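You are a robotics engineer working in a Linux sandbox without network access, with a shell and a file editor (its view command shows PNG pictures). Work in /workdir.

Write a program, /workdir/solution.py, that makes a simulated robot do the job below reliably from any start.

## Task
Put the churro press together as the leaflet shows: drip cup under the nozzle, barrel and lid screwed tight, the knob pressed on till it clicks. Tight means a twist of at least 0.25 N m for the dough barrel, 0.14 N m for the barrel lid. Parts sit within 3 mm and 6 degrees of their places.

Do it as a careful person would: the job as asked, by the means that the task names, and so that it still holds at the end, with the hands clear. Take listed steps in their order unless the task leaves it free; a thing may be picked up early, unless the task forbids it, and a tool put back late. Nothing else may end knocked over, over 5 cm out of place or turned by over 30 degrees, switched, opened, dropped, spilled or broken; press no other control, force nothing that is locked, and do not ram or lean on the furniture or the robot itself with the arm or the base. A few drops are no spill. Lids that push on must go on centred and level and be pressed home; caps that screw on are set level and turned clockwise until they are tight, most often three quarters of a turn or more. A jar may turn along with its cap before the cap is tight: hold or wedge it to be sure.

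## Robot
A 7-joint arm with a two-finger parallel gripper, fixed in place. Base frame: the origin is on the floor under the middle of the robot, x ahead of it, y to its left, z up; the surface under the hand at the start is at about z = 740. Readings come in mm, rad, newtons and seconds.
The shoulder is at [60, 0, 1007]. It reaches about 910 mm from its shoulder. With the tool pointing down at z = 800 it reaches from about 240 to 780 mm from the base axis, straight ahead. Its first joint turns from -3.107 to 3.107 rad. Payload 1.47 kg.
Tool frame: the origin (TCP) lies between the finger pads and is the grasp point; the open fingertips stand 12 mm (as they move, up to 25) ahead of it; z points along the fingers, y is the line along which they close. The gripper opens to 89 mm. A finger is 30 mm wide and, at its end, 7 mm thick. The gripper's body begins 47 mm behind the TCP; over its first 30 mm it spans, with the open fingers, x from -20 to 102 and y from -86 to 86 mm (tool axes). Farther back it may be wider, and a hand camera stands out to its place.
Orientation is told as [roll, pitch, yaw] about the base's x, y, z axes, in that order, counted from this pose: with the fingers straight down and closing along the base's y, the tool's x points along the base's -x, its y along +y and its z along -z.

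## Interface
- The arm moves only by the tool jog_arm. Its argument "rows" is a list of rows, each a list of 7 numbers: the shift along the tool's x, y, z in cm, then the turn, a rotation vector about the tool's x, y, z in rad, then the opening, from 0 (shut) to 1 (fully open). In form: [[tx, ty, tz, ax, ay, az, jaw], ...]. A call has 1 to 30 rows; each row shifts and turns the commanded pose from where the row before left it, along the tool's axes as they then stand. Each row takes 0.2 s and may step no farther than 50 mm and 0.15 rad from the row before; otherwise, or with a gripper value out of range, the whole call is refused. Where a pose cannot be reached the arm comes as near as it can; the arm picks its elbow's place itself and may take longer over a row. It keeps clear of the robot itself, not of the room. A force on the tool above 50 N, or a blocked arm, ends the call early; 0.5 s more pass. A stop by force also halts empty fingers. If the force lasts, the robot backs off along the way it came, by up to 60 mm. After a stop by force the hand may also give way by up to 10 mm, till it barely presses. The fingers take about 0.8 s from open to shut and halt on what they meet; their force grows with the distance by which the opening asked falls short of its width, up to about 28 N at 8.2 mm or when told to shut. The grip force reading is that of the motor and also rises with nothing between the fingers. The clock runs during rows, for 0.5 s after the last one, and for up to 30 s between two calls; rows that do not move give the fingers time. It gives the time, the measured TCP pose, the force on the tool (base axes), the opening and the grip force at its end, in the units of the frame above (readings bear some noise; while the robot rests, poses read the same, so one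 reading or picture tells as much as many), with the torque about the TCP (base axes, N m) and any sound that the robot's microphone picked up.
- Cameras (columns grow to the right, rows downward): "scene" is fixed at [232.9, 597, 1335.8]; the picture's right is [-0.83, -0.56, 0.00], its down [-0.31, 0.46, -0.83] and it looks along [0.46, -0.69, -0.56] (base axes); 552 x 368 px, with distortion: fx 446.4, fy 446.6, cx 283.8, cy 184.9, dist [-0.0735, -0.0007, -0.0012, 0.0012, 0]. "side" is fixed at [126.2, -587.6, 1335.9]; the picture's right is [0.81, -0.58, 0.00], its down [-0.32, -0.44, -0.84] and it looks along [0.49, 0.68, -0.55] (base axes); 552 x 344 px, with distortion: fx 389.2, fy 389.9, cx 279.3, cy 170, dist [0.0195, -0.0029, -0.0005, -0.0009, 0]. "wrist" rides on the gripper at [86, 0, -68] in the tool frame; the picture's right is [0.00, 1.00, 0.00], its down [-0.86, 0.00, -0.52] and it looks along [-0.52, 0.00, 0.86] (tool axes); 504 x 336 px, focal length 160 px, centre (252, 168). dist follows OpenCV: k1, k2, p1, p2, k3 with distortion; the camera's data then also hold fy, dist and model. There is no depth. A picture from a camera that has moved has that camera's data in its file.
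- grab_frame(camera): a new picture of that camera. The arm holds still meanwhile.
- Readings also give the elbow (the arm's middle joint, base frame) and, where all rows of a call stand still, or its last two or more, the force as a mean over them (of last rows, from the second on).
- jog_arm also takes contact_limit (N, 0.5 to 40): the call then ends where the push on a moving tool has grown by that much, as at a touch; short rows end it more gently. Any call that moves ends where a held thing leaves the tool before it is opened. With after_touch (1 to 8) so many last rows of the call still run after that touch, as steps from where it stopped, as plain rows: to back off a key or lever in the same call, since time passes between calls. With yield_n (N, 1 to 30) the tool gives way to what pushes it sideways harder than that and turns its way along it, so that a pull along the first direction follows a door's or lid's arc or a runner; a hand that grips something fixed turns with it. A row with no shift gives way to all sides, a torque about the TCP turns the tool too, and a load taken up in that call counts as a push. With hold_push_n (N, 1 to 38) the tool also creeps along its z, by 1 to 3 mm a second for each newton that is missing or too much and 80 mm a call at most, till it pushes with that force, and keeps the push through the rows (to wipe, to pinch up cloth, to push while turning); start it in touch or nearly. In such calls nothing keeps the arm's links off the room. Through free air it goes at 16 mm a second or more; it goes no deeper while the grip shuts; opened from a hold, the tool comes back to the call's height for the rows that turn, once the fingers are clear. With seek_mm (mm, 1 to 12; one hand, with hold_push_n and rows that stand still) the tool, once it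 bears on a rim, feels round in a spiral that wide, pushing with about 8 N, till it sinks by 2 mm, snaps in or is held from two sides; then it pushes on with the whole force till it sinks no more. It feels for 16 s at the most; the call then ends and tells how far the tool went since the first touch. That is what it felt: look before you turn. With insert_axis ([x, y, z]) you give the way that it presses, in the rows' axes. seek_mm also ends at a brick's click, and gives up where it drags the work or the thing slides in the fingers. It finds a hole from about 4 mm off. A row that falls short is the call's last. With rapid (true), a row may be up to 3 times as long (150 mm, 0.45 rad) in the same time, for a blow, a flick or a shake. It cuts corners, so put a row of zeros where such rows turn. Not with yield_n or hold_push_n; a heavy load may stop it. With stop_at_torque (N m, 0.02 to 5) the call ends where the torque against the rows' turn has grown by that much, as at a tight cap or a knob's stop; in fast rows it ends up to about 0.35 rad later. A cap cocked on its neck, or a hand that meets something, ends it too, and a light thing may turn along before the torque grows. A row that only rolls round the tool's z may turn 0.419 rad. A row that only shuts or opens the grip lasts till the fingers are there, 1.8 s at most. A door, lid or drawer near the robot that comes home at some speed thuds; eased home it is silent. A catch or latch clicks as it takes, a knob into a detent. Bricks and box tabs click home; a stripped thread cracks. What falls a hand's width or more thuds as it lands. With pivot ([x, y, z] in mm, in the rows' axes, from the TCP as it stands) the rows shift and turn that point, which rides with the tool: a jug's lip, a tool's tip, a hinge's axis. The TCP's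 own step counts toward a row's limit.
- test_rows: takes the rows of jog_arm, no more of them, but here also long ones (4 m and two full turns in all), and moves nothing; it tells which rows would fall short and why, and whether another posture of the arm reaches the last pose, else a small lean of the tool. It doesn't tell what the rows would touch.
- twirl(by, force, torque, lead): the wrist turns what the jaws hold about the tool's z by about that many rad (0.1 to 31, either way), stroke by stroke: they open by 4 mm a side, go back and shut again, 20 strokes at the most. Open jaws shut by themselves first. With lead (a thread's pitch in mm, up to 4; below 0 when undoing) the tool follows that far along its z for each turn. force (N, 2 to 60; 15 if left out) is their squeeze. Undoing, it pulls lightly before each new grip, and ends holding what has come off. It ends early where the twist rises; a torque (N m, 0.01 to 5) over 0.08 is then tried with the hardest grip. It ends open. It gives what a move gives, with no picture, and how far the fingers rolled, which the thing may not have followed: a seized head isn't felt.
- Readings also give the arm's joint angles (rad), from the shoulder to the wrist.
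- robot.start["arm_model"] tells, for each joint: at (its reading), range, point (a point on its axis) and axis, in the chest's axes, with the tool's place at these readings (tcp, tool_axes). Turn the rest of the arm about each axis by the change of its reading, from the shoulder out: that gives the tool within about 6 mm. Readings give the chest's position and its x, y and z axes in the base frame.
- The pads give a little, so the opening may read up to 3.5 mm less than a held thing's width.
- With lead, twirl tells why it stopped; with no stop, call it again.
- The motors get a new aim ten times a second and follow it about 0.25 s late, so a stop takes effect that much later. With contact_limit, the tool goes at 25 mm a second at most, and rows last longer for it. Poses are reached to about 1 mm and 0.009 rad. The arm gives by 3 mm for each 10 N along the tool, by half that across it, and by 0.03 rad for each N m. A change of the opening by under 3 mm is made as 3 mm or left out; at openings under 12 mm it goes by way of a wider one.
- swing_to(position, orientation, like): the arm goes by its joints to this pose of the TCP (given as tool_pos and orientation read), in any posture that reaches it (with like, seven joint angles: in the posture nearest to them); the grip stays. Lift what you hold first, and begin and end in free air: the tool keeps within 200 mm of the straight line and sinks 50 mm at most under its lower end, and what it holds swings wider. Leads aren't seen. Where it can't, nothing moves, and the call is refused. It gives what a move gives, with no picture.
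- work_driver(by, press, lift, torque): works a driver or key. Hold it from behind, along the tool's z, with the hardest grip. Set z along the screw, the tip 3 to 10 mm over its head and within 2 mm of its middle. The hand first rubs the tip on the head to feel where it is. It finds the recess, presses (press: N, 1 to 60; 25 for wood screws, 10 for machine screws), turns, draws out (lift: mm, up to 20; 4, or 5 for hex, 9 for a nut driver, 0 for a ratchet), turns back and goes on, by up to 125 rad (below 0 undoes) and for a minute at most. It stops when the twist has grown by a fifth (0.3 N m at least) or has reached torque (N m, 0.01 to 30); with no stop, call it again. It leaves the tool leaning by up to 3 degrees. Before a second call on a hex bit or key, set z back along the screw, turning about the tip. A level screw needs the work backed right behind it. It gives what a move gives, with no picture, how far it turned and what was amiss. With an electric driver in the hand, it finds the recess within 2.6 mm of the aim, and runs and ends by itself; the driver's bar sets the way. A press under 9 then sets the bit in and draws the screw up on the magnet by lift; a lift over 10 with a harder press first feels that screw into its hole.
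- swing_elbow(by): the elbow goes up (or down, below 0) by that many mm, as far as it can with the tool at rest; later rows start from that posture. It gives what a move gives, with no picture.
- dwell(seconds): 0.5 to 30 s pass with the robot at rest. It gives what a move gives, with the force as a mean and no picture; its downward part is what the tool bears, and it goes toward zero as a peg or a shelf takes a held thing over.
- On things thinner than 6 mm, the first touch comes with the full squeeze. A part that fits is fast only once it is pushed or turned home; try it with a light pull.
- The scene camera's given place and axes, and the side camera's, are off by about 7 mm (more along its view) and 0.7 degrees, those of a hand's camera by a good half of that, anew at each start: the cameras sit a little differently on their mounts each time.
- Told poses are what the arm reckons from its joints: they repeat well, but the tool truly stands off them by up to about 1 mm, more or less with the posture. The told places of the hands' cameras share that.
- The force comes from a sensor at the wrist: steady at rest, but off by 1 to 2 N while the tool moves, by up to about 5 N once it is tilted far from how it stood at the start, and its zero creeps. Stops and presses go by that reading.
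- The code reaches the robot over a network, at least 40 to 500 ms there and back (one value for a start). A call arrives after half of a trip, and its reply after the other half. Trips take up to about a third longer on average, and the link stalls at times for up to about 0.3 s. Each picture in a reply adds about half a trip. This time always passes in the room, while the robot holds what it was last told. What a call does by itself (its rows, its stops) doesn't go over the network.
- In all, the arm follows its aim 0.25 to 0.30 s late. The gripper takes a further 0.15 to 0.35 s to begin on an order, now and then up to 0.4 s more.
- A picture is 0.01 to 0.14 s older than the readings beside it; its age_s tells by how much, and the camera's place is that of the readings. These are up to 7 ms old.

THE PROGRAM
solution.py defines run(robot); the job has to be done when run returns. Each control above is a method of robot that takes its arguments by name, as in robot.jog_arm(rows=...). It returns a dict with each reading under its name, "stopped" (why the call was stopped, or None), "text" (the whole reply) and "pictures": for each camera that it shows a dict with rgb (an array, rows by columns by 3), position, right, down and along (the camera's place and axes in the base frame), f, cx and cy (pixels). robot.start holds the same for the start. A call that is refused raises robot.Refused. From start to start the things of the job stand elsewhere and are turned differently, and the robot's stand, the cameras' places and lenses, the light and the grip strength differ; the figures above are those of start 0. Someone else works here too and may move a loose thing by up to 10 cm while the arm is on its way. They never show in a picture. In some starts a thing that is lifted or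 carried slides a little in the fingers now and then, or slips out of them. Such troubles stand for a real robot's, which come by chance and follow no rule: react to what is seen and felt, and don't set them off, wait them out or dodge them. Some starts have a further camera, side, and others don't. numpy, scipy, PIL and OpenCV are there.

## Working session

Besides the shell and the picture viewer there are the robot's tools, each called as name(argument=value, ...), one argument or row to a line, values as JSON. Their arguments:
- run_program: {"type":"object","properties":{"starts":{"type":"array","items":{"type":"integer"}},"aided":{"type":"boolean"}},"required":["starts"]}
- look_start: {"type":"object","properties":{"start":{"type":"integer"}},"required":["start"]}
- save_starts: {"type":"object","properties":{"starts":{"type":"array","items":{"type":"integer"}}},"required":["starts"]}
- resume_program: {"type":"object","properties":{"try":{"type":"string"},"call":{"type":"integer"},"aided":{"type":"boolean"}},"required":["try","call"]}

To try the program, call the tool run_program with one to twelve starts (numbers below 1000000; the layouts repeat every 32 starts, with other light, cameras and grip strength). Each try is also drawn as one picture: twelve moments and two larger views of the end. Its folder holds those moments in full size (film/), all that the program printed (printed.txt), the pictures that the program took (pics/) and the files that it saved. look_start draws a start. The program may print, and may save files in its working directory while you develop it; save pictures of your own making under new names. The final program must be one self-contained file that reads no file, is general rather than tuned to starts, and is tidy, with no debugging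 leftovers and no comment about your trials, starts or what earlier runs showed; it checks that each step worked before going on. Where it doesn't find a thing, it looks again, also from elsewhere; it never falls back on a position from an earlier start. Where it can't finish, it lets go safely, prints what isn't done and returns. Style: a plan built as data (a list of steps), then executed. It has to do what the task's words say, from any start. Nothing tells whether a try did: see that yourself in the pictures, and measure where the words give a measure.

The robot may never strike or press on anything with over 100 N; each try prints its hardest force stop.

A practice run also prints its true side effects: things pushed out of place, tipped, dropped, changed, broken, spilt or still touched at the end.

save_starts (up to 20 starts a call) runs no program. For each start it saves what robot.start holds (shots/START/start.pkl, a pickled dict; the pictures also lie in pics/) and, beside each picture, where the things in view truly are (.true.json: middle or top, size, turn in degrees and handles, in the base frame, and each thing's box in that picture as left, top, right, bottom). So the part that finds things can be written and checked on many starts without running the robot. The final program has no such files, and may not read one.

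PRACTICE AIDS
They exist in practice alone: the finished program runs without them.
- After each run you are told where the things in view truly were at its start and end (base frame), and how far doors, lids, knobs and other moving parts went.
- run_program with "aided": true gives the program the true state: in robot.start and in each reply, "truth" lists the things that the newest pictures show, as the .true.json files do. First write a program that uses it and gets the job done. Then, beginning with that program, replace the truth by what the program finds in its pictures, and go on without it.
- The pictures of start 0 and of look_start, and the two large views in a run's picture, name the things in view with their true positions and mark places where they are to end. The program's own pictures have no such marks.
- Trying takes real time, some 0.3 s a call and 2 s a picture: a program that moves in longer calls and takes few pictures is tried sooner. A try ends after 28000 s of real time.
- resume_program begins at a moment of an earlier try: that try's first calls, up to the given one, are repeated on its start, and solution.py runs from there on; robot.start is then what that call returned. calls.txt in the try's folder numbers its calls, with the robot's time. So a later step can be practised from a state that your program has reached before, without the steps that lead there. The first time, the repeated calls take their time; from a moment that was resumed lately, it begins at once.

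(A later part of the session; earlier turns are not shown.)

```bash
cd /workdir; cat dev/src/4_arm.py; sed -n 1,110p dev/src/1_geometry.py
```

```text
# ------------------------------------------------------------------ moving

SHOULDER = np.array([60.0, 0.0, 1007.0])
WRIST = np.array([0.0, 0.0, -247.0])    # in the tool frame
ARM_RADIUS = 52.0
ELBOW_UP = [0, 0, 0, 1.6, 0, 1.6, 0]    # joint angles
WIDE = 88.7     # the gripper's full opening
GIVE = 0.29     # mm that the arm gives, at the least, for each newton along the tool


class Setback(Exception):
    """Something did not go as planned; the step may be tried again."""


def azimuth(point):
    return np.arctan2(point[1] - SHOULDER[1], point[0] - SHOULDER[0])


@dataclass(frozen=True)
class Stance:
    """A pose of the tool, fingers down. The camera is on the side it is facing; lean swings the tips that way."""
    p: np.ndarray
    facing: float
    lean: float = 0.0

    @property
    def frame(self):
        return Frame(self.p, turn(self.facing * UP) @ turn((0, -self.lean, 0)) @ np.diag([1.0, -1.0, -1.0]))

    @staticmethod
    def putting(point, place, facing, lean=0.0):
        """The stance that puts a point of the tool frame at a place."""
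        return Stance(place - Stance(np.zeros(3), facing, lean).frame(point), facing, lean)

    def moved(self, shift):
        return replace(self, p=self.p + shift)

    def toward(self, other, share):
        return Stance(self.p + share * (other.p - self.p), self.facing + share * (other.facing - self.facing),
                      self.lean + share * (other.lean - self.lean))

    def path(self, other, spacing):
        """Stances on the straight way to another; no part of the hand goes much over spacing between them."""
        way = length(other.p - self.p) + 100 * np.hypot(other.facing - self.facing, other.lean - self.lean)
        count = int(way / spacing) + 1
        return [self.toward(other, (k + 1) / count) for k in range(count)]

    def arm_line(self):
        """Points along the middle of the wrist and the forearm, where these lie lowest."""
        wrist = self.frame(WRIST)
        toward = (SHOULDER - wrist) / length(SHOULDER - wrist)
        return np.array([self.frame((0, 0, -205)), *(wrist + way * toward for way in range(0, 300, 40))])

    def slack(self):
        """How much farther the arm could stretch."""
        x, y, z = self.frame.local(SHOULDER) - WRIST
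        return 649 - np.hypot(z, np.hypot(x, y) - 76)

    def reachable(self):
        clear_of_body = length(self.frame(WRIST)[:2]) > 280
        return clear_of_body and self.slack() > 7 and abs(self.facing - azimuth(self.p)) < 2.3

    def drawn_in(self):
        """The nearest stance toward the robot that the arm can stretch to."""
        stance = self
        while stance.slack() < 9 and stance.p[0] > 300:
            stance = stance.moved(-4 * heading(azimuth(self.p)))
        return stance


class Arm:
    """The robot's controls in terms of stances."""

    def __init__(self, robot):
        self.robot = robot
        self.clicked = False    # whether a click was heard since this was last cleared
        self.read(robot.start)
        self.jaw = min(self.opening, WIDE)
        self.rigs = [self.tool.inverse() @ camera_frame(robot.start["pictures"]["wrist"])]

    def read(self, reply):
        axes = Rotation.from_euler("xyz", reply["orientation"]).as_matrix() @ np.diag([-1.0, 1.0, -1.0])
        self.tool = Frame(np.array(reply["tool_pos"], float), axes)
        self.opening, self.joints = reply["opening"], reply["joint angles"]
        self.force = np.array(reply.get("mean force", reply["wrist_force"]), float)
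        self.stopped = reply["stopped"]
        self.clicked |= bool(re.search("heard:.*(snap|click)", reply["text"]))

    @property
    def stance(self):
        rough = azimuth(self.tool.p) - self.joints[4] - self.joints[6]
        facing = np.arctan2(self.tool.R[0, 1], -self.tool.R[1, 1])
        return Stance(self.tool.p, rough + wrap(facing - rough), np.arcsin(self.tool.R[2, 0]))

    def look(self):
        """A view of the hand camera. Each one adds to what is known of that camera's told pose on the tool."""
        picture = self.robot.grab_frame(camera="wrist")["pictures"]["wrist"]
        self.rigs.append(self.tool.inverse() @ camera_frame(picture))
        axes = Rotation.from_matrix([rig.R for rig in self.rigs]).mean().as_matrix()
        view = View(picture, Frame(np.mean([rig.p for rig in self.rigs], 0), axes), self.opening)
        self.tool = view.tool
        return view

    def jog(self, steps, **options):
        """Runs steps (shift in mm and turn, both in the tool's axes) till they end or one is stopped."""
        rows = [[*(float(mm) / 10 for mm in step[:3]), *map(float, step[3:]), self.jaw / WIDE] for step in steps]
        for first in range(0, len(rows), 30):
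            self.read(self.robot.jog_arm(rows=rows[first:first + 30], **options))
            if self.stopped:
                return

    def steps(self, goal, pace):
        start = self.stance
        swing = np.hypot(goal.facing - start.facing, goal.lean - start.lean)
        count = int(max(length(goal.p - start.p) / pace, swing / 0.12)) + 1
        frames = [self.tool] + [start.toward(goal, (k + 1) / count).frame for k in range(count)]
        changes = [a.inverse() @ b for a, b in zip(frames, frames[1:])]
        return [np.r_[change.p, Rotation.from_matrix(change.R).as_rotvec()] for change in changes]

    def move(self, goal, pace=35.0):
        """Goes straight to a stance through free air."""
        for _ in range(3):
            self.jog(self.steps(goal, pace) + [np.zeros(6)])
            if self.stopped:
                raise Setback(f"the arm was stopped: {self.stopped}")
            if length(self.tool.p - goal.p) < 4:
                return
        raise Setback("the arm did not get where it was sent")

    def settle(self, goal, point=(0, 0, 0), within=0.8):
        """Trims the pose till a point of the tool frame is right over the place it has in the goal."""
        for _ in range(4):
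            miss = goal.frame(point) - self.tool(point)
            askew = Rotation.from_matrix(self.tool.R.T @ goal.frame.R).as_rotvec()
            if length(miss[:2]) < within and abs(miss[2]) < 1 and length(askew) < 0.016:
                return
            askew *= 0.8 * (length(askew) > 0.013)
            gain = 0.6 if length(miss) < 1.5 else 1.0
            self.jog([np.r_[gain * miss @ self.tool.R - np.cross(askew, point), askew], np.zeros(6)])
            if self.stopped:
                raise Setback(f"the arm was stopped: {self.stopped}")

    def feel(self, shift, pace=2.0, limit=4.0):
        """Shifts the tool slowly; True if it met something on the way."""
        count = int(length(shift) / pace) + 1
        self.jog([np.r_[shift @ self.tool.R / count, 0, 0, 0]] * count, contact_limit=limit)
        if self.stopped and "as much as was asked" not in self.stopped:
            raise Setback(f"the arm was stopped: {self.stopped}")
        return bool(self.stopped)

    def press(self, force, rows=5, **options):
        """Pushes straight down."""
        self.jog([np.zeros(6)] * rows, hold_push_n=force, insert_axis=(-UP @ self.tool.R).tolist(), **options)

    def press_till_click(self, limit):
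        """Pushes down harder and harder, up to a limit, and eases off again."""
        down, depth = np.r_[-UP @ self.tool.R, 0, 0, 0], 0.0
        while not self.clicked and self.force[2] < limit - 3 and depth < 60:
            step = min(GIVE * (limit - self.force[2]), 6)
            self.jog([step / 2 * down] * 2 + [np.zeros(6)] * 2)
            depth += step
            if self.stopped:
                return
        self.jog([-depth / 5 * down] * 5)

    def grip(self, opening):
        self.jaw = min(opening, WIDE)
        self.jog([np.zeros(6)])

    def tighten(self, torque, lead):
        """Turns what is between the fingers clockwise, stroke by stroke; True if the twist rose to the torque."""
        for _ in range(3):
            self.read(self.robot.twirl(by=16, force=25, torque=torque, lead=lead))
            self.jaw = min(self.opening, WIDE)
            if self.stopped:
                break
        return "torque" in (self.stopped or "")

    def wound_up(self):
        """Whether the joints have drifted toward the ends of their ranges."""
        return max(abs(self.joints[2]), abs(self.joints[4])) > 1.1 or self.joints[5] < -0.3 or abs(self.joints[6]) > 2.8

    def unwind(self, goal):
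        """Swings to a stance with the elbow up and the other joints near the middle of their ranges."""
        angles = Rotation.from_matrix(goal.frame.R @ np.diag([-1.0, 1.0, -1.0])).as_euler("xyz")
        self.read(self.robot.swing_to(position=goal.p.tolist(), orientation=angles.tolist(), like=ELBOW_UP))
"""Puts the churro press together, finding its parts with the hand camera.

The job is the list PLAN near the end of this file, and run() works through it.
Lengths are in mm, angles in rad and forces in N; places are in the robot's base frame.
"""
import re
from contextlib import suppress
from dataclasses import dataclass, replace
from itertools import product

import cv2
import numpy as np
from scipy.ndimage import gaussian_filter, map_coordinates
from scipy.spatial.transform import Rotation

PI = np.pi
UP = np.array([0.0, 0.0, 1.0])
TABLE = 740.0


# ------------------------------------------------------------------ geometry

def turn(vector):
    return Rotation.from_rotvec(vector).as_matrix()


def heading(angle):
    return np.array([np.cos(angle), np.sin(angle), 0.0])


def wrap(angle, period=2 * PI):
    return (angle + period / 2) % period - period / 2


def length(vectors):
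    return np.linalg.norm(vectors, axis=-1)


@dataclass(frozen=True)
class Frame:
    """A place p with axes R (as columns)."""
    p: np.ndarray
    R: np.ndarray

    @staticmethod
    def upright(p, yaw=0.0):
        return Frame(np.array(p, float), turn(yaw * UP))

    def __call__(self, points):
        return np.asarray(points, float) @ self.R.T + self.p

    def __matmul__(self, other):
        return Frame(self(other.p), self.R @ other.R)

    def local(self, points):
        return (points - self.p) @ self.R

    def inverse(self):
        return Frame(-self.p @ self.R, self.R.T)

    def nudged(self, step):
        """Shifted by step[:3] and turned about its own origin by step[3:] hundredths of a rad."""
        return Frame(self.p + step[:3], turn(step[3:] / 100) @ self.R)

    @property
    def yaw(self):
        return np.arctan2(self.R[1, 0], self.R[0, 0])

    @property
    def tilt(self):
        return np.arccos(np.clip(self.R[2, 2], -1, 1))


def slab(start, way, low, high):
    """The stretch of start + t * way that lies between low and high."""
    way = np.where(np.abs(way) < 1e-9, 1e-9, way)
    a, b = (low - start) / way, (high - start) / way
    return np.minimum(a, b), np.maximum(a, b)


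def segment(a, b, spacing):
    count = int(np.clip(length(b - a) / spacing, 3, 36))
    share = (np.arange(count)[:, None] + 0.5) / count
    return a + share * (b - a), np.tile((b - a) / length(b - a), (count, 1))


def circle(middle, radius, spacing):
    angles = np.linspace(0, 2 * PI, int(np.clip(2 * PI * radius / spacing, 12, 72)), endpoint=False)
    out = np.stack([np.cos(angles), np.sin(angles), 0 * angles], 1)
    return middle + radius * out, np.cross(UP, out)


@dataclass(frozen=True)
class Tube:
    """An upright cylinder, perhaps bored; lines names those of its edges that show in a picture."""
    radius: float
    bottom: float
    top: float
    bore: float = 0.0
    lines: tuple = ("top", "bore", "foot", "mouth", "sides")
    x: float = 0.0
    y: float = 0.0

    def edges(self, eye, spacing):
        rims = {"top": (self.radius, self.top), "bore": (self.bore, self.top),
                "foot": (self.radius, self.bottom), "mouth": (self.bore, self.bottom)}
        found = [circle(np.array([self.x, self.y, z]), radius, spacing)
                 for name, (radius, z) in rims.items() if name in self.lines and radius > 0]
        away = np.hypot(eye[0] - self.x, eye[1] - self.y)
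        if "sides" in self.lines and away > 1.2 * self.radius:
```

```bash
cd /workdir; cat dev/src/3_vision.py
```

```text
# ------------------------------------------------------------------ seeing

PLAIN, SURE, LIKELY = 0.45, 0.22, 0.17    # levels of Sight.merit
# How a thing may be off its supposed pose, as rows for Sight.fit.
ON_LEVEL = np.diag([5, 5, 0, 0, 0, 5])
RESTING = np.diag([5, 5, 1.5, 0, 0, 5])
ANYHOW = np.diag([5, 5, 4, 8, 8, 8])
WIDE_REACHES = (5, 5, 3.5, 2.2, 1.5)


def camera_frame(picture):
    u, _, v = np.linalg.svd(np.stack([picture[axis] for axis in ("right", "down", "along")], 1))
    return Frame(np.array(picture["position"], float), u @ v)


def likeness(rgb, colour, gains, shade=1.0):
    """How well pixels fit a named colour, from 0 to 1, once they are scaled by the gains."""
    red, green, blue = np.moveaxis(rgb * gains, -1, 0)
    total = red + green + blue + 30
    traits = np.stack([(red - green) / total, (green - blue) / total, np.log(shade * total / 3)], -1)
    middle, spread = COLOURS[colour]
    glare = 0.35 * (rgb.max(-1) > 235)
    return np.maximum(np.exp(-0.5 * (((traits - middle) / spread) ** 2).sum(-1)), glare)


class View:
    """A picture of the hand camera; rig is that camera's told pose on the tool."""
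    PALM = (30, 0, -47)     # the gripper's body fills the picture below this point of the tool frame

    def __init__(self, picture, rig, opening):
        self.image = gaussian_filter(picture["rgb"].astype(np.float32), (0.6, 0.6, 0))
        self.focal, self.middle = picture["f"], np.array([picture["cx"], picture["cy"]]) - 0.5
        self.told = camera_frame(picture)
        self.tool = self.told @ rig.inverse()
        self.hand = Thing("fingers", Shape("black", (*fingers(opening), Pads(opening))), self.tool)
        self.earlier = None     # a view of the bare background from the same place

    def pixels(self, camera, points):
        seen = camera.local(points)
        return self.middle + self.focal * seen[..., :2] / np.maximum(seen[..., 2:], 1.0)

    def frames(self, camera, points):
        """Which points lie inside the picture."""
        column, row = np.moveaxis(self.pixels(camera, points), -1, 0)
        return ((camera.local(points)[..., 2] > 20) & (row > 4) & (row < self.pixels(camera, self.tool(self.PALM))[1])
                & (column > 4) & (column < self.image.shape[1] - 5))

    def colours(self, pixels):
        where = [pixels[..., 1], pixels[..., 0]]
        return np.stack([map_coordinates(self.image[..., k], where, order=1, mode="nearest") for k in range(3)], -1)

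    def edges(self, pixels, normals, reach):
        """Offset (px) of the best colour edge along each normal, and how far it can be trusted (0 to 1)."""
        grain = max(0.25, reach / 10)
        steps = grain * np.arange(-np.ceil(reach / grain) - 4, np.ceil(reach / grain) + 5)
        colours = self.colours(pixels[:, None] + normals[:, None] * steps[:, None])
        slope, steps = length(colours[:, 4:] - colours[:, :-4]), steps[2:-2]
        peaks = (slope[:, 1:-1] >= slope[:, 2:]) & (slope[:, 1:-1] > slope[:, :-2])
        worth = slope[:, 1:-1] * peaks * np.exp(-(steps[1:-1] / reach) ** 2)
        rows, best = np.arange(len(pixels)), worth.argmax(1) + 1
        before, peak, after = (slope[rows, best + k] for k in (-1, 0, 1))
        between = np.clip(0.5 * (before - after) / np.minimum(before - 2 * peak + after, -1e-6), -1, 1)
        faint = 2.2 + 0.045 * colours.mean((1, 2))
        return steps[best] + grain * between, peaks.any(1) * peak ** 2 / (peak ** 2 + faint ** 2)


class Sight:
    """Finds things in views and measures them by their edges."""

    def __init__(self):
        self.mount = Frame.upright((0, 0, 0))     # where the camera truly sits, in its told frame
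        self.gains = np.ones(3)                   # what evens out its colour cast and brightness

    def camera(self, view):
        return view.told @ self.mount

    def visible(self, view, thing, points, others):
        camera = self.camera(view)
        free = view.frames(camera, points)
        for other in {thing, view.hand, *others} - {None} if thing is not view.hand else ():
            local, eye = other.pose.local(points), other.pose.local(camera.p)
            for solid in other.shape.solids:
                free &= ~solid.hides(local, eye, -0.15 if other is thing else 0.6)
        return free

    def match(self, view, thing, others, reach):
        """The thing's visible edge points (in its own frame), each with the edge found next to it."""
        camera = self.camera(view)
        eye = thing.pose.local(camera.p)
        spacing = 3 * length(eye) / view.focal
        points, tangents = (np.vstack(rows) for rows in zip(
            *(line for solid in thing.shape.solids for line in solid.edges(eye, spacing))))
        free = self.visible(view, thing, thing.pose(points), others)
        points, tangents = points[free], tangents[free]
        pixels = view.pixels(camera, thing.pose(points))
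        along = view.pixels(camera, thing.pose(points + 0.1 * tangents)) - pixels
        normals = along[:, ::-1] * (1, -1) / (length(along)[:, None] + 1e-9)
        offset, trust = view.edges(pixels, normals, reach)
        return points, normals, pixels + normals * offset[:, None], trust, offset

    def fit(self, views, freedoms, others=(), mount=None, reaches=(3.5, 2.2, 1.5, 1.2)):
        """Moves things till their edges lie on those in the views.

        freedoms tells for each thing how it may move: six rows of steps as for Frame.nudged, each as
        large as is plausible. With mount, such rows for the camera, that is fitted along with them.
        """
        things = list(freedoms)
        others = {*things, *others}
        starts, mount_start = [thing.pose for thing in things], self.mount
        bases = [*freedoms.values(), np.zeros((6, 6)) if mount is None else mount]
        state = np.zeros((len(bases), 6))
        for reach in reaches:
            matches = [(view, thing, self.match(view, thing, others, reach))
                       for view in views for thing in things + [view.hand] * (mount is not None)]
            for _ in range(3):
                normal, pull = np.eye(state.size), -state.ravel()
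                for view, thing, (points, normals, found, trust, _) in matches:
                    camera, pose = self.camera(view), thing.pose
                    seen = camera.local(pose(points))
                    miss = ((view.pixels(camera, pose(points)) - found) * normals).sum(1)
                    slope = np.c_[normals, -(normals * seen[:, :2]).sum(1) / seen[:, 2]] * view.focal / seen[:, 2:]
                    rows = np.zeros((len(points), *state.shape))
                    rows[:, -1] = -np.c_[slope, np.cross(seen, slope) / 100] @ bases[-1].T
                    if thing in freedoms:
                        way = slope @ camera.R.T
                        twist = np.cross(points @ pose.R.T, way) / 100
                        rows[:, things.index(thing)] = np.c_[way, twist] @ freedoms[thing].T
                    rows = rows.reshape(-1, state.size)
                    weight = 2 * trust / (1 + (miss / (0.25 * reach)) ** 2)
                    normal += rows.T @ (weight[:, None] * rows)
                    pull = pull - rows.T @ (weight * miss)
                state += np.linalg.solve(normal, pull).reshape(state.shape)
                for thing, start, base, amounts in zip(things, starts, bases, state):
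                    thing.pose = start.nudged(amounts @ base)
                self.mount = mount_start.nudged(state[-1] @ bases[-1])

    def marks(self, views, thing, others):
        """How well the views bear out each of the thing's visible edge points, in place and direction, from 0 to 1."""
        marks = []
        for view in views:
            _, normals, found, trust, offset = self.match(view, thing, others, 1.2)
            across, along = (length(view.colours(found + way) - view.colours(found - way))
                             for way in (0.5 * normals, normals[:, ::-1] * (1.5, -1.5)))
            marks.extend(trust * np.exp(-offset ** 2) * across ** 2 / (across ** 2 + 1.8 * along ** 2 + 1e-9))
        return np.array(marks)

    def support(self, views, thing, others=()):
        """The share of the thing's visible edges that the views bear out; 0 if too little of it shows."""
        marks = self.marks(views, thing, others)
        return marks.sum() / max(len(marks), 16)

    def find_mount(self, views):
        """Places the camera on the hand by the outline of the open fingers."""
        tries = []
        for shift in product((-5, 5), (0,), (-12, 0, 12)):
            self.mount = Frame.upright(shift)
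            self.fit(views, {}, mount=np.diag([6, 6, 10, 0, 0, 1.0]), reaches=(10, 7, 5, 3, 2))
            tries.append((sum(self.support([view], view.hand) for view in views), self.mount))
        self.mount = max(tries, key=lambda entry: entry[0])[1]

    def balance(self, views, trays):
        """Takes the camera's colour cast and brightness from the grey of the trays."""
        points = np.vstack([tray.pose(TRAY.solids[0].face()) for tray in trays])
        rgb = np.vstack([view.colours(view.pixels(self.camera(view), points[self.visible(view, None, points, ())]))
                         for view in views])
        self.gains = TRAY_GREY / np.clip(np.median(rgb, 0), 65, 185)

    def blot(self, view, things):
        """Paints some things out of a view, which leaves the background."""
        for thing in things:
            pixels = view.pixels(self.camera(view), thing.skin()).astype(np.int32)
            cv2.fillConvexPoly(view.image, cv2.convexHull(pixels), (999, 999, 999))

    def resemblance(self, view, points, colour, shades=(1.0,)):
        """How well the view has a colour at some points, from 0 to 1; what is known background does not count."""
        rgb = view.colours(view.pixels(self.camera(view), points))
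        marks = np.max([likeness(rgb, colour, self.gains, shade) for shade in shades], 0)
        if view.earlier:
            before = view.earlier.colours(view.earlier.pixels(self.camera(view.earlier), points))
            marks = marks * np.minimum(np.abs(np.log((rgb + 20) / (before + 20))).max(-1) / 0.2, 1) ** 2
        return marks

    def tint(self, views, thing, others=()):
        """How well the visible part of the thing's first solid has its colour, in the light or in the hand's shade."""
        points, marks = thing.pose(thing.shape.solids[0].coat()), []
        for view in views:
            shades = (1.0, 2.0) if length(thing.pose.p - view.tool.p) < 230 else (1.0,)
            shown = points[self.visible(view, thing, points, others)]
            marks.extend(self.resemblance(view, shown, thing.shape.colour, shades))
        return sum(marks) / max(len(marks), 4)

    def plan_view(self, views, grid, colour, others):
        """Maps of the views on a level grid: two that tell the strength and direction of edges, and one of a colour."""
        maps, cover, coarse = 0.0, 0.0, grid[::4, ::4]
        for view in views:
            rgb = view.colours(view.pixels(self.camera(view), grid))
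            dx, dy = np.gradient(rgb, axis=(0, 1))
            xx, xy, yy = (gaussian_filter((a * b).sum(-1), 0.8) for a, b in ((dx, dx), (dx, dy), (dy, dy)))
            shown = self.visible(view, None, coarse.reshape(-1, 3), others).reshape(coarse.shape[:2])
            shown = np.kron(shown, np.ones((4, 4)))[:grid.shape[0], :grid.shape[1]]
            traits = [(yy - xx) / (xx + yy + 60), -2 * xy / (xx + yy + 60), self.resemblance(view, grid, colour)]
            maps, cover = maps + shown * np.stack(traits), cover + shown
        return (maps / np.maximum(cover, 1)).astype(np.float32)

    def guesses(self, views, shape, height, area, count, others=(), fall=UPRIGHT):
        """The likeliest poses of a shape that rests at a height in an area, by its outline and colour from above."""
        lie, aslant = turn(fall), abs(np.sin(length(fall))) > 0.1
        solids = [Mapped(solid, lie) for solid in shape.solids[:None if aslant else 1]]
        lines = [line for solid in solids for line in solid.edges(1e4 * UP, 1.0) if len(line[0]) > 1]
        outline, tangents = (np.vstack(rows) for rows in zip(*lines))
        shares = np.concatenate([length(np.gradient(points[:, :2], axis=0)).clip(0, 8) for points, _ in lines])
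        middle = np.r_[(outline.min(0) + outline.max(0))[:2] / 2, (shape.skin() @ lie.T)[:, 2].min()]
        outline, inside = outline - middle, (solids[0].coat() if aslant else solids[0].face()) - middle
        extent = length(outline[:, :2]).max()
        cell = 2.0 if extent < 70 else 3.0
        size = int(extent / cell) + 2
        level = height + (outline[:, 2].mean() if aslant else outline[:, 2].max())
        grid = np.stack(np.meshgrid(*(np.arange(a - size * cell, b + size * cell, cell) for a, b in zip(*area)),
                                    [level], indexing="ij"), -1)[:, :, 0]
        maps = self.plan_view(views, grid, shape.colour, others)

        def average(layer, points, weights):
            kernel = np.zeros((2 * size + 1, 2 * size + 1), np.float32)
            np.add.at(kernel, tuple(np.round(points[:, :2] / cell).astype(int).T + size), weights)
            return cv2.filter2D(maps[layer], -1, kernel)[size:-size, size:-size]

        span = PI if aslant else PI / 2
        yaws = np.arange(-span, span, 2 * cell / extent) if aslant or shape.period else np.zeros(1)
        scores, shares = [], shares / shares.sum()
        for yaw in yaws:
            axes, angles = turn(yaw * UP).T, 2 * (np.arctan2(tangents[:, 1], tangents[:, 0]) + yaw)
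            edge = sum(average(k, outline @ axes, shares * wave(angles)) for k, wave in enumerate((np.cos, np.sin)))
            scores.append(np.maximum(edge, 0) * (0.1 + average(2, inside @ axes, 1 / len(inside))))
        best, which, places = np.max(scores, 0), np.argmax(scores, 0), grid[size:-size, size:-size, :2]
        poses = []
        for _ in range(count):
            peak = np.unravel_index(best.argmax(), best.shape)
            for flip in (0, PI) if shape.period > PI else (0,):
                poses.append(Frame.upright((*places[peak], height), yaws[which[peak]] + flip) @ Frame(-middle, lie))
            best[length(places - places[peak]) < 0.7 * extent] = 0
        return poses

    def merit(self, views, thing, others):
        """How surely the thing is where it is supposed to be; SURE or more if it is."""
        least = 0.8 if thing.shape.shiny else 0.3
        return self.support(views, thing, others) * min(1.0, least + 2 * self.tint(views, thing, others))

    def choose(self, views, thing, others, poses, freedom, reaches, sure=SURE):
        """Fits the thing from some poses, the likeliest first, and gives it the best outcome if that is a sure one."""
        others = [other for other in others if other is not thing]
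        best, found = -1.0, None
        for pose in poses:
            guess = replace(thing, pose=pose)
            self.fit(views, {guess: freedom}, others, reaches=reaches)
            merit = self.merit(views, guess, others)
            if merit > best + 0.04:
                best, found = merit, guess.pose
        if best >= sure:
            thing.pose = found
        return best >= sure

    def confirm(self, views, thing, others, freedom=RESTING, shifts=(0,), sure=SURE):
        """Refines the thing's pose if it is about where it was supposed to be, or at one of the shifts from there."""
        poses = [Frame(thing.pose.p + shift, thing.pose.R) for shift in (*shifts, *thing.lengthwise())]
        return self.choose(views, thing, others, poses, freedom, (5, 3.5, 2.2, 1.5, 1.2), sure)

    def search(self, views, thing, others, area, fallen=False, sure=SURE, barred=()):
        """Looks for the thing in an area, but not at the barred places; with fallen also for one that lies over."""
        others = [other for other in others if other is not thing]
        poses = self.guesses(views, thing.shape, TABLE + thing.shape.rest, area, 5, others)
        for fall in thing.shape.falls if fallen else ():
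            poses += self.guesses(views, thing.shape, TABLE + TRAY_FLOOR, area, 4, others, fall)
        middles = [replace(thing, pose=pose).middle for pose in poses]
        poses = [pose for pose, middle in zip(poses, middles) if not any(other.covers(middle) for other in others)
                 and all(length(middle - place) > 20 for place in barred)]
        freedom = ANYHOW if fallen else np.diag([5, 5, 5, 0, 0, 5])
        return self.choose(views, thing, others, poses, freedom, WIDE_REACHES, sure)

    def study(self, views, thing, others, gap_under):
        """Works out from close views how a thing lies about its supposed middle; False if it isn't there."""
        shape, others = thing.shape, [other for other in others if other is not thing]
        centre = Frame.upright(-shape.height / 2 * UP)
        extent = length(centre(shape.skin())).max()
        along = thing.pose.R[:, 0 if shape.period else 2]
        yaws = np.arctan2(along[1], along[0]) + np.arange(0, 2 * PI, PI / 4 if extent < 40 else PI)
        lies = [turn(yaw * UP) @ turn(fall) for fall in (UPRIGHT, *shape.falls)
                for yaw in yaws[:None if abs(np.sin(length(fall))) > 0.1 else 1]]
        starts = [(lies[0], np.diag([5, 5, 4, 0, 0, 8]), 1.15)]
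        for lie in [*lies, thing.pose.R]:
            axes = lie.T[1:] if shape.period else lie.T[:2]
            freedom = np.r_[ANYHOW[:3], np.c_[np.zeros((2, 3)), 8 * axes], np.zeros((1, 6))]
            starts += [(turn(min(8 / extent, 0.3) * axis) @ lie, freedom, 1.0) for axis in (0 * UP, *axes, *-axes)]
        tries = []
        for lie, freedom, favour in starts:
            guess = replace(thing, pose=Frame(thing.middle, lie) @ centre)
            self.fit(views, {guess: freedom}, others, reaches=(7, *WIDE_REACHES, 1.2))
            evidence = np.maximum((self.marks(views, guess, others) - 0.15).sum(), 1e-3)
            tries.append((favour * evidence / (1 + (gap_under(guess) / 6) ** 2), guess))
        best = max(tries, key=lambda entry: entry[0])[1]
        thing.pose = best.pose
        return self.merit(views, best, others) >= SURE
```

```bash
cd /workdir; sed -n 1,100p runs/058_start514/log.txt | cut -c1-260; cat dev/e5.py; ls runs/058_start514 runs/058_start514/film | head -40
```

```text
#1 PIC 0
== recover plunger
#2 jog_1  t324.5 [700.1, 113.2, 1017.3] [0.002, 0.119, -2.967] F[0.24, 0.08, 0.54] o14.1 g0.1  
#3 jog_4  t325.9 [700.2, 112.8, 1047.5] [0.002, 0.117, -2.966] F[0.3, 0.1, 0.5] o14.1 g0.1  
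== measure_stand 
== present plunger
== pick plunger
== find 
#4 jog_5  t327.6 [569.6, 190.3, 985.0] [0.0, 0.338, -3.141] F[0.3, -0.1, 0.7] o88.8 g0.0  
#5 PIC 1
#6 jog_6  t329.8 [570.1, -0.6, 985.1] [-0.002, 0.338, -3.14] F[0.1, -0.2, 0.5] o88.8 g0.1  
#7 PIC 2
#8 jog_6  t332.0 [570.0, -189.8, 984.3] [-0.002, 0.336, -3.141] F[0.2, -0.1, 0.7] o88.8 g0.1  
#9 PIC 3
     search plunger FAILED 0.20/0.84 0.19/0.60 0.21/0.65 0.09/0.62 0.13/0.82
     search plunger ok 0.21/0.84 0.20/0.60 0.22/0.66 0.10/0.63 0.17/0.83 0.56/0.89 [734.5 143.  766.3] y-144.1 tilt96.7  err[-0.5  0.6  1.5] true[794.0, 200.0, 755.0] y-35 tilt98
== examine plunger
#10 jog_11  t340.5 [704.9, 198.2, 986.1] [-0.005, 0.002, 2.105] F[0.2, 0.3, 0.7] o88.8 g0.0  
#11 jog_3  t341.8 [719.5, 203.6, 926.7] [0.002, -0.002, 2.105] F[0.0, 0.1, 0.5] o88.8 g0.1  
#12 PIC 4
#13 jog_12  t345.1 [727.3, 182.1, 926.7] [0.0, 0.002, -2.869] F[0.2, 0.1, 0.6] o88.8 g0.1  
#14 PIC 5
#15 jog_12  t348.5 [730.6, 160.5, 927.4] [0.002, 0.0, -1.573] F[0.3, 0.1, 0.5] o88.8 g0.0  
#16 PIC 6
     study plunger ok 0.36/0.85 [735.4 143.6 767.2] y-142.8 tilt99.0 d[0.9 0.5 0.9] err[ 0.9 -0.  -0.9] true[794.0, 200.0, 755.0] y-35 tilt98
== turn_up plunger
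== take plunger
#17 jog_3  t354.2 [718.8, 157.8, 974.2] [-0.002, 0.0, -1.574] F[0.2, 0.1, 0.6] o88.8 g0.0  
#18 jog_5  t356.0 [672.4, 161.1, 973.6] [0.0, 0.151, -1.979] F[0.3, 0.1, 0.7] o88.8 g0.0  
#19 jog_5  t357.8 [780.9, 206.7, 973.8] [-0.002, 0.297, -2.386] F[0.3, 0.0, 0.7] o88.8 g0.1  
#20 jog_2  t359.4 [787.3, 208.5, 944.7] [0.0, 0.302, -2.379] F[0.4, -0.1, 0.9] o31.5 g0.1  
#21 PIC 7
     confirm plunger ok 0.45/0.81 0.16/0.88 0.19/0.88 0.20/0.91 0.26/0.88 0.23/0.90 [735.4 142.  766. ] y-142.4 tilt99.0 d[-0.  -1.5 -1.2] err[ 0.5 -1.1 -2.1] true[794.0, 200.0, 755.0] y-35 tilt98
#22 jog_4  t363.6 [809.3, 213.4, 832.4] [0.0, 0.321, -2.379] F[0.3, -0.5, 0.7] o31.5 g0.0  
#23 PIC 8
     confirm plunger ok 0.31/0.61 0.25/0.00 0.22/0.69 0.20/0.87 0.26/0.76 0.21/0.74 [735.3 141.9 765.6] y-142.6 tilt99.0 d[-0.1 -0.1 -0.3] err[ 0.5 -1.5 -2.4] true[794.0, 200.0, 755.0] y-35 tilt98
#24 jog_2  t365.3 [810.2, 213.2, 832.2] [-0.002, 0.321, -2.379] F[0.2, -0.1, 0.7] o31.5 g0.0  
#25 jog_16 {'contact_limit': 5.0} t369.1 [809.9, 213.1, 770.6] [-0.002, 0.321, -2.379] F[0.4, -0.1, 0.7] o31.5 g0.1  
#26 jog_1  t370.6 [810.0, 213.2, 771.0] [-0.002, 0.321, -2.381] F[0.18, 0.12, 0.88] o10.1 g28.4  
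#27 jog_4  t372.1 [809.9, 213.3, 795.9] [-0.002, 0.323, -2.379] F[0.5, 0.0, -0.3] o10.1 g28.0  
#28 PIC 9
     confirm plunger ok 0.33/0.00 0.37/0.00 0.35/0.00 0.31/0.00 0.31/0.19 0.22/0.32 [736.5 142.4 791.1] y-142.7 tilt99.0 d[1.  0.5 0.2] err[ 0.8 -0.1  2.1] true[795.0, 199.0, 776.0] y-45 tilt91
== put_down 
#29 jog_9  t375.5 [802.6, 212.2, 885.1] [0.002, 0.318, -2.379] F[0.4, 0.0, -0.5] o10.1 g27.5  
#30 jog_13  t378.8 [484.4, 310.2, 884.3] [0.002, 0.326, -2.504] F[0.1, -0.1, -0.6] o10.1 g27.1  
#31 jog_4  t380.3 [484.9, 311.4, 838.4] [0.002, 0.325, -2.51] F[0.3, 0.0, -0.5] o10.1 g28.0  
#32 PIC 10
     confirm plunger ok 0.20/0.00 0.19/0.00 0.17/0.00 0.20/0.00 0.21/0.18 0.26/0.17 [403.8 251.1 814.7] y-149.4 tilt99.1 d[  1.    0.3 -18.3] err[  2.2   0.1 -16.5] true[468.0, 299.0, 818.0] y-53 tilt91
#33 jog_5  t382.6 [484.3, 311.2, 800.0] [-0.007, 0.323, -2.513] F[0.4, -0.1, -0.6] o10.1 g28.1  
#34 jog_9 {'contact_limit': 3.0} t385.1 [484.2, 311.2, 789.3] [-0.007, 0.325, -2.513] F[0.2, 0.0, -0.4] o10.1 g27.6  
== let_go 
#35 jog_1  t386.4 [484.4, 311.3, 789.5] [-0.007, 0.325, -2.513] F[0.27, 0.0, 0.28] o26.0 g0.0  
#36 jog_6  t388.2 [484.3, 312.2, 846.0] [0.002, 0.327, -2.51] F[0.4, -0.2, 0.4] o26.0 g0.0  
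== examine plunger
#37 jog_13  t391.5 [450.1, 313.8, 926.8] [0.004, 0.0, 2.472] F[0.1, 0.1, 0.5] o88.8 g0.0  
#38 PIC 11
#39 jog_12  t394.8 [448.3, 284.4, 926.9] [0.002, 0.002, -2.51] F[0.1, 0.1, 0.6] o88.8 g0.0  
#40 PIC 12
#41 jog_12  t398.1 [478.3, 275.4, 926.8] [0.0, 0.002, -1.213] F[0.2, 0.1, 0.4] o88.8 g0.0  
#42 PIC 13
     study plunger ok 0.33/0.77 [399.7 263.5 760.8] y-143.9 tilt99.0 d[-3.3 12.5 -5.1] err[-0.3 -3.3 -5.1] true[469.0, 311.0, 753.0] y-31 tilt96
== turn_up plunger
== take plunger
#43 jog_13  t403.9 [435.0, 286.8, 944.8] [0.004, 0.293, -2.567] F[0.2, -0.2, 0.6] o31.5 g0.1  
#44 PIC 14
     confirm plunger ok 0.41/0.78 0.17/0.03 0.19/0.05 0.21/0.10 0.27/0.57 0.33/0.89 [401.  261.6 761. ] y-142.7 tilt99.0 d[ 1.2 -1.9  0.2] err[ 0.1 -3.8 -4.9] true[469.0, 311.0, 753.0] y-31 tilt96
#45 jog_7  t406.5 [436.7, 285.7, 826.8] [0.001, -0.393, -2.555] F[0.1, 0.2, 0.3] o31.5 g0.1  
#46 PIC 15
     confirm plunger ok 0.42/0.76 0.20/0.11 0.19/0.18 0.20/0.43 0.35/0.53 0.25/0.58 [399.2 263.4 761.4] y-144.6 tilt99.0 d[-1.8  1.9  0.4] err[-0.2 -4.2 -4.5] true[469.0, 311.0, 753.0] y-31 tilt96
#47 jog_2  t408.1 [436.4, 287.0, 826.5] [-0.006, -0.403, -2.579] F[0.2, 0.2, 0.6] o31.5 g0.1  
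#48 jog_2  t409.1 [436.0, 286.1, 826.7] [-0.006, -0.403, -2.579] F[0.0, 0.3, 0.5] o31.5 g0.2  
#49 jog_14 {'contact_limit': 5.0} t412.6 [436.8, 286.5, 771.5] [-0.006, -0.405, -2.579] F[0.1, 0.5, 0.5] o31.5 g0.1  
#50 jog_2  t413.6 [437.0, 286.7, 771.9] [-0.006, -0.403, -2.579] F[0.1, 0.4, 0.7] o31.5 g0.1  
#51 jog_2  t414.7 [435.5, 286.1, 771.2] [-0.006, -0.403, -2.579] F[0.2, 0.3, 0.6] o31.5 g0.1  
#52 jog_1  t416.1 [435.5, 286.1, 771.2] [-0.004, -0.405, -2.579] F[0.27, 0.25, 0.55] o9.7 g27.5  
#53 jog_4  t417.6 [435.7, 286.6, 796.2] [-0.006, -0.403, -2.579] F[0.0, 0.2, -0.7] o9.7 g27.7  
#54 PIC 16
     confirm plunger ok 0.44/0.38 0.41/0.30 0.35/0.26 0.24/0.11 0.26/0.14 0.14/0.25 [399.1 263.8 787.3] y-144.6 tilt98.0 d[-0.6 -0.4  0.8] err[-0.1 -0.7 -2.2] true[469.0, 308.0, 778.0] y-36 tilt96
== put_down 
#55 jog_10  t421.1 [434.7, 286.9, 901.3] [0.007, -0.405, -2.585] F[0.1, 0.3, -0.7] o9.7 g27.8  
#56 jog_16  t425.2 [457.5, 291.1, 901.2] [0.005, 1.318, -2.499] F[0.6, -0.5, 0.0] o9.7 g27.8  
#57 jog_4  t426.6 [456.8, 290.7, 847.0] [0.005, 1.316, -2.51] F[0.3, -0.6, -0.1] o9.7 g28.1  
#58 PIC 17
     confirm plunger ok 0.64/0.26 0.61/0.26 0.59/0.27 0.51/0.25 0.45/0.25 0.38/0.24 [470.2 300.4 804. ] y35.2 tilt3.1 d[0.1 0.2 0.4] err[-0.4 -0.2 -2.2] true[467.0, 298.0, 889.0] y-128 tilt2
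#59 jog_7  t429.1 [457.3, 290.3, 800.0] [0.018, 1.325, -2.497] F[0.5, -0.5, 0.0] o9.7 g27.6 stopped in row 7: the arm was blocked (forearm on something outside); the commanded pose is now the measured one ['the forearm leant on something, up to 35 N', 'hardest
!!!! SETBACK the arm was stopped: stopped in row 7: the arm was blocked (forearm on something outside); the commanded pose is now the measured one
== recover plunger
#60 PIC 18
     confirm plunger ok 0.62/0.25 0.60/0.25 0.56/0.26 0.53/0.24 0.47/0.24 0.44/0.24 [471.2 300.1 757.1] y35.2 tilt4.2 d[-0.  -0.1  0.2] err[-0.9 -1.1 -2.1] true[467.0, 298.0, 842.0] y-128 tilt3
#61 jog_13  t432.7 [458.3, 289.8, 1147.0] [-0.016, 1.323, -2.531] F[0.3, -0.7, 1.1] o0.0 g23.0 stopped in row 12: the held thing left the tool; the commanded pose is now the measured one ['the forearm leant on something, up to 15 N', 'heard: thud', 'hardest pr
!!!! SETBACK the arm was stopped: stopped in row 12: the held thing left the tool; the commanded pose is now the measured one
#62 swin0 {'position': [470.0, 0.0, 1150.0], 'orientation': [0.0, 0.0, 3.141592653589793], 'like': [0, 0, 0, 1.6, 0, 1.6, 0]} t435.9 [469.6, -0.7, 1149.6] [0.0, 0.002, -3.138] F[0.1, 0.1, 0.5] o0.0 g22.6  ['hardest press of base, trunk or arm so far: 33 N', 's
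#63 jog_4  t437.3 [469.5, -0.2, 1180.1] [0.0, 0.003, -3.136] F[0.0, 0.1, 0.4] o0.0 g22.9  ['hardest press of base, trunk or arm so far: 33 N', 'stops so far: 1']
== measure_stand 
#64 PIC 19
     confirm plunger FAILED 0.04/0.00 0.05/0.00 0.03/0.00 0.03/0.00 0.03/0.00 0.03/0.14 [ 432.2   -0.2 1153.3] y-2.0 tilt71.8 d[0. 0. 0.] err[  91.1 -417.8  426.2] true[420.0, 418.0, 753.0] y-161 tilt96
== put_down 
#65 jog_10  t440.9 [470.4, -0.3, 1283.5] [0.0, 0.002, -3.138] F[0.0, 0.2, 0.6] o0.0 g23.0  ['hardest press of base, trunk or arm so far: 33 N', 'stops so far: 1']
#66 jog_5  t442.6 [427.7, -89.4, 1283.1] [-0.002, -0.002, 2.897] F[0.1, 0.2, 0.6] o0.0 g23.2  ['hardest press of base, trunk or arm so far: 33 N', 'stops so far: 1']
#67 jog_23  t447.8 [429.6, -91.4, 849.7] [0.002, 0.002, 2.899] F[0.1, 0.1, 0.7] o0.0 g23.0  ['hardest press of base, trunk or arm so far: 33 N', 'stops so far: 1']
def run(robot):
    st=_pk.load(open('/workdir/runs/056_start514/states.pkl','rb')); k=min(k for k in st if 'dough barrel' in st[k]['mounted'])
    j=restore(robot,'056_start514',k); j.things['plunger'].pose=None
    P=PARTS['plunger']; j.recover(P); go_on(j,6,7); print(truth('plunger')); j.withdraw()
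runs/058_start514:
calls.txt
film
film.png
fits.pkl
log.txt
pics
printed.txt
shots.pkl
solution.py
start.pkl
states.pkl

runs/058_start514/film:
00_321s.png
01_359s.png
02_404s.png
03_425s.png
04_472s.png
05_530s.png
06_599s.png
07_667s.png
08_742s.png
09_783s.png
10_874s.png
11_934s.png
```

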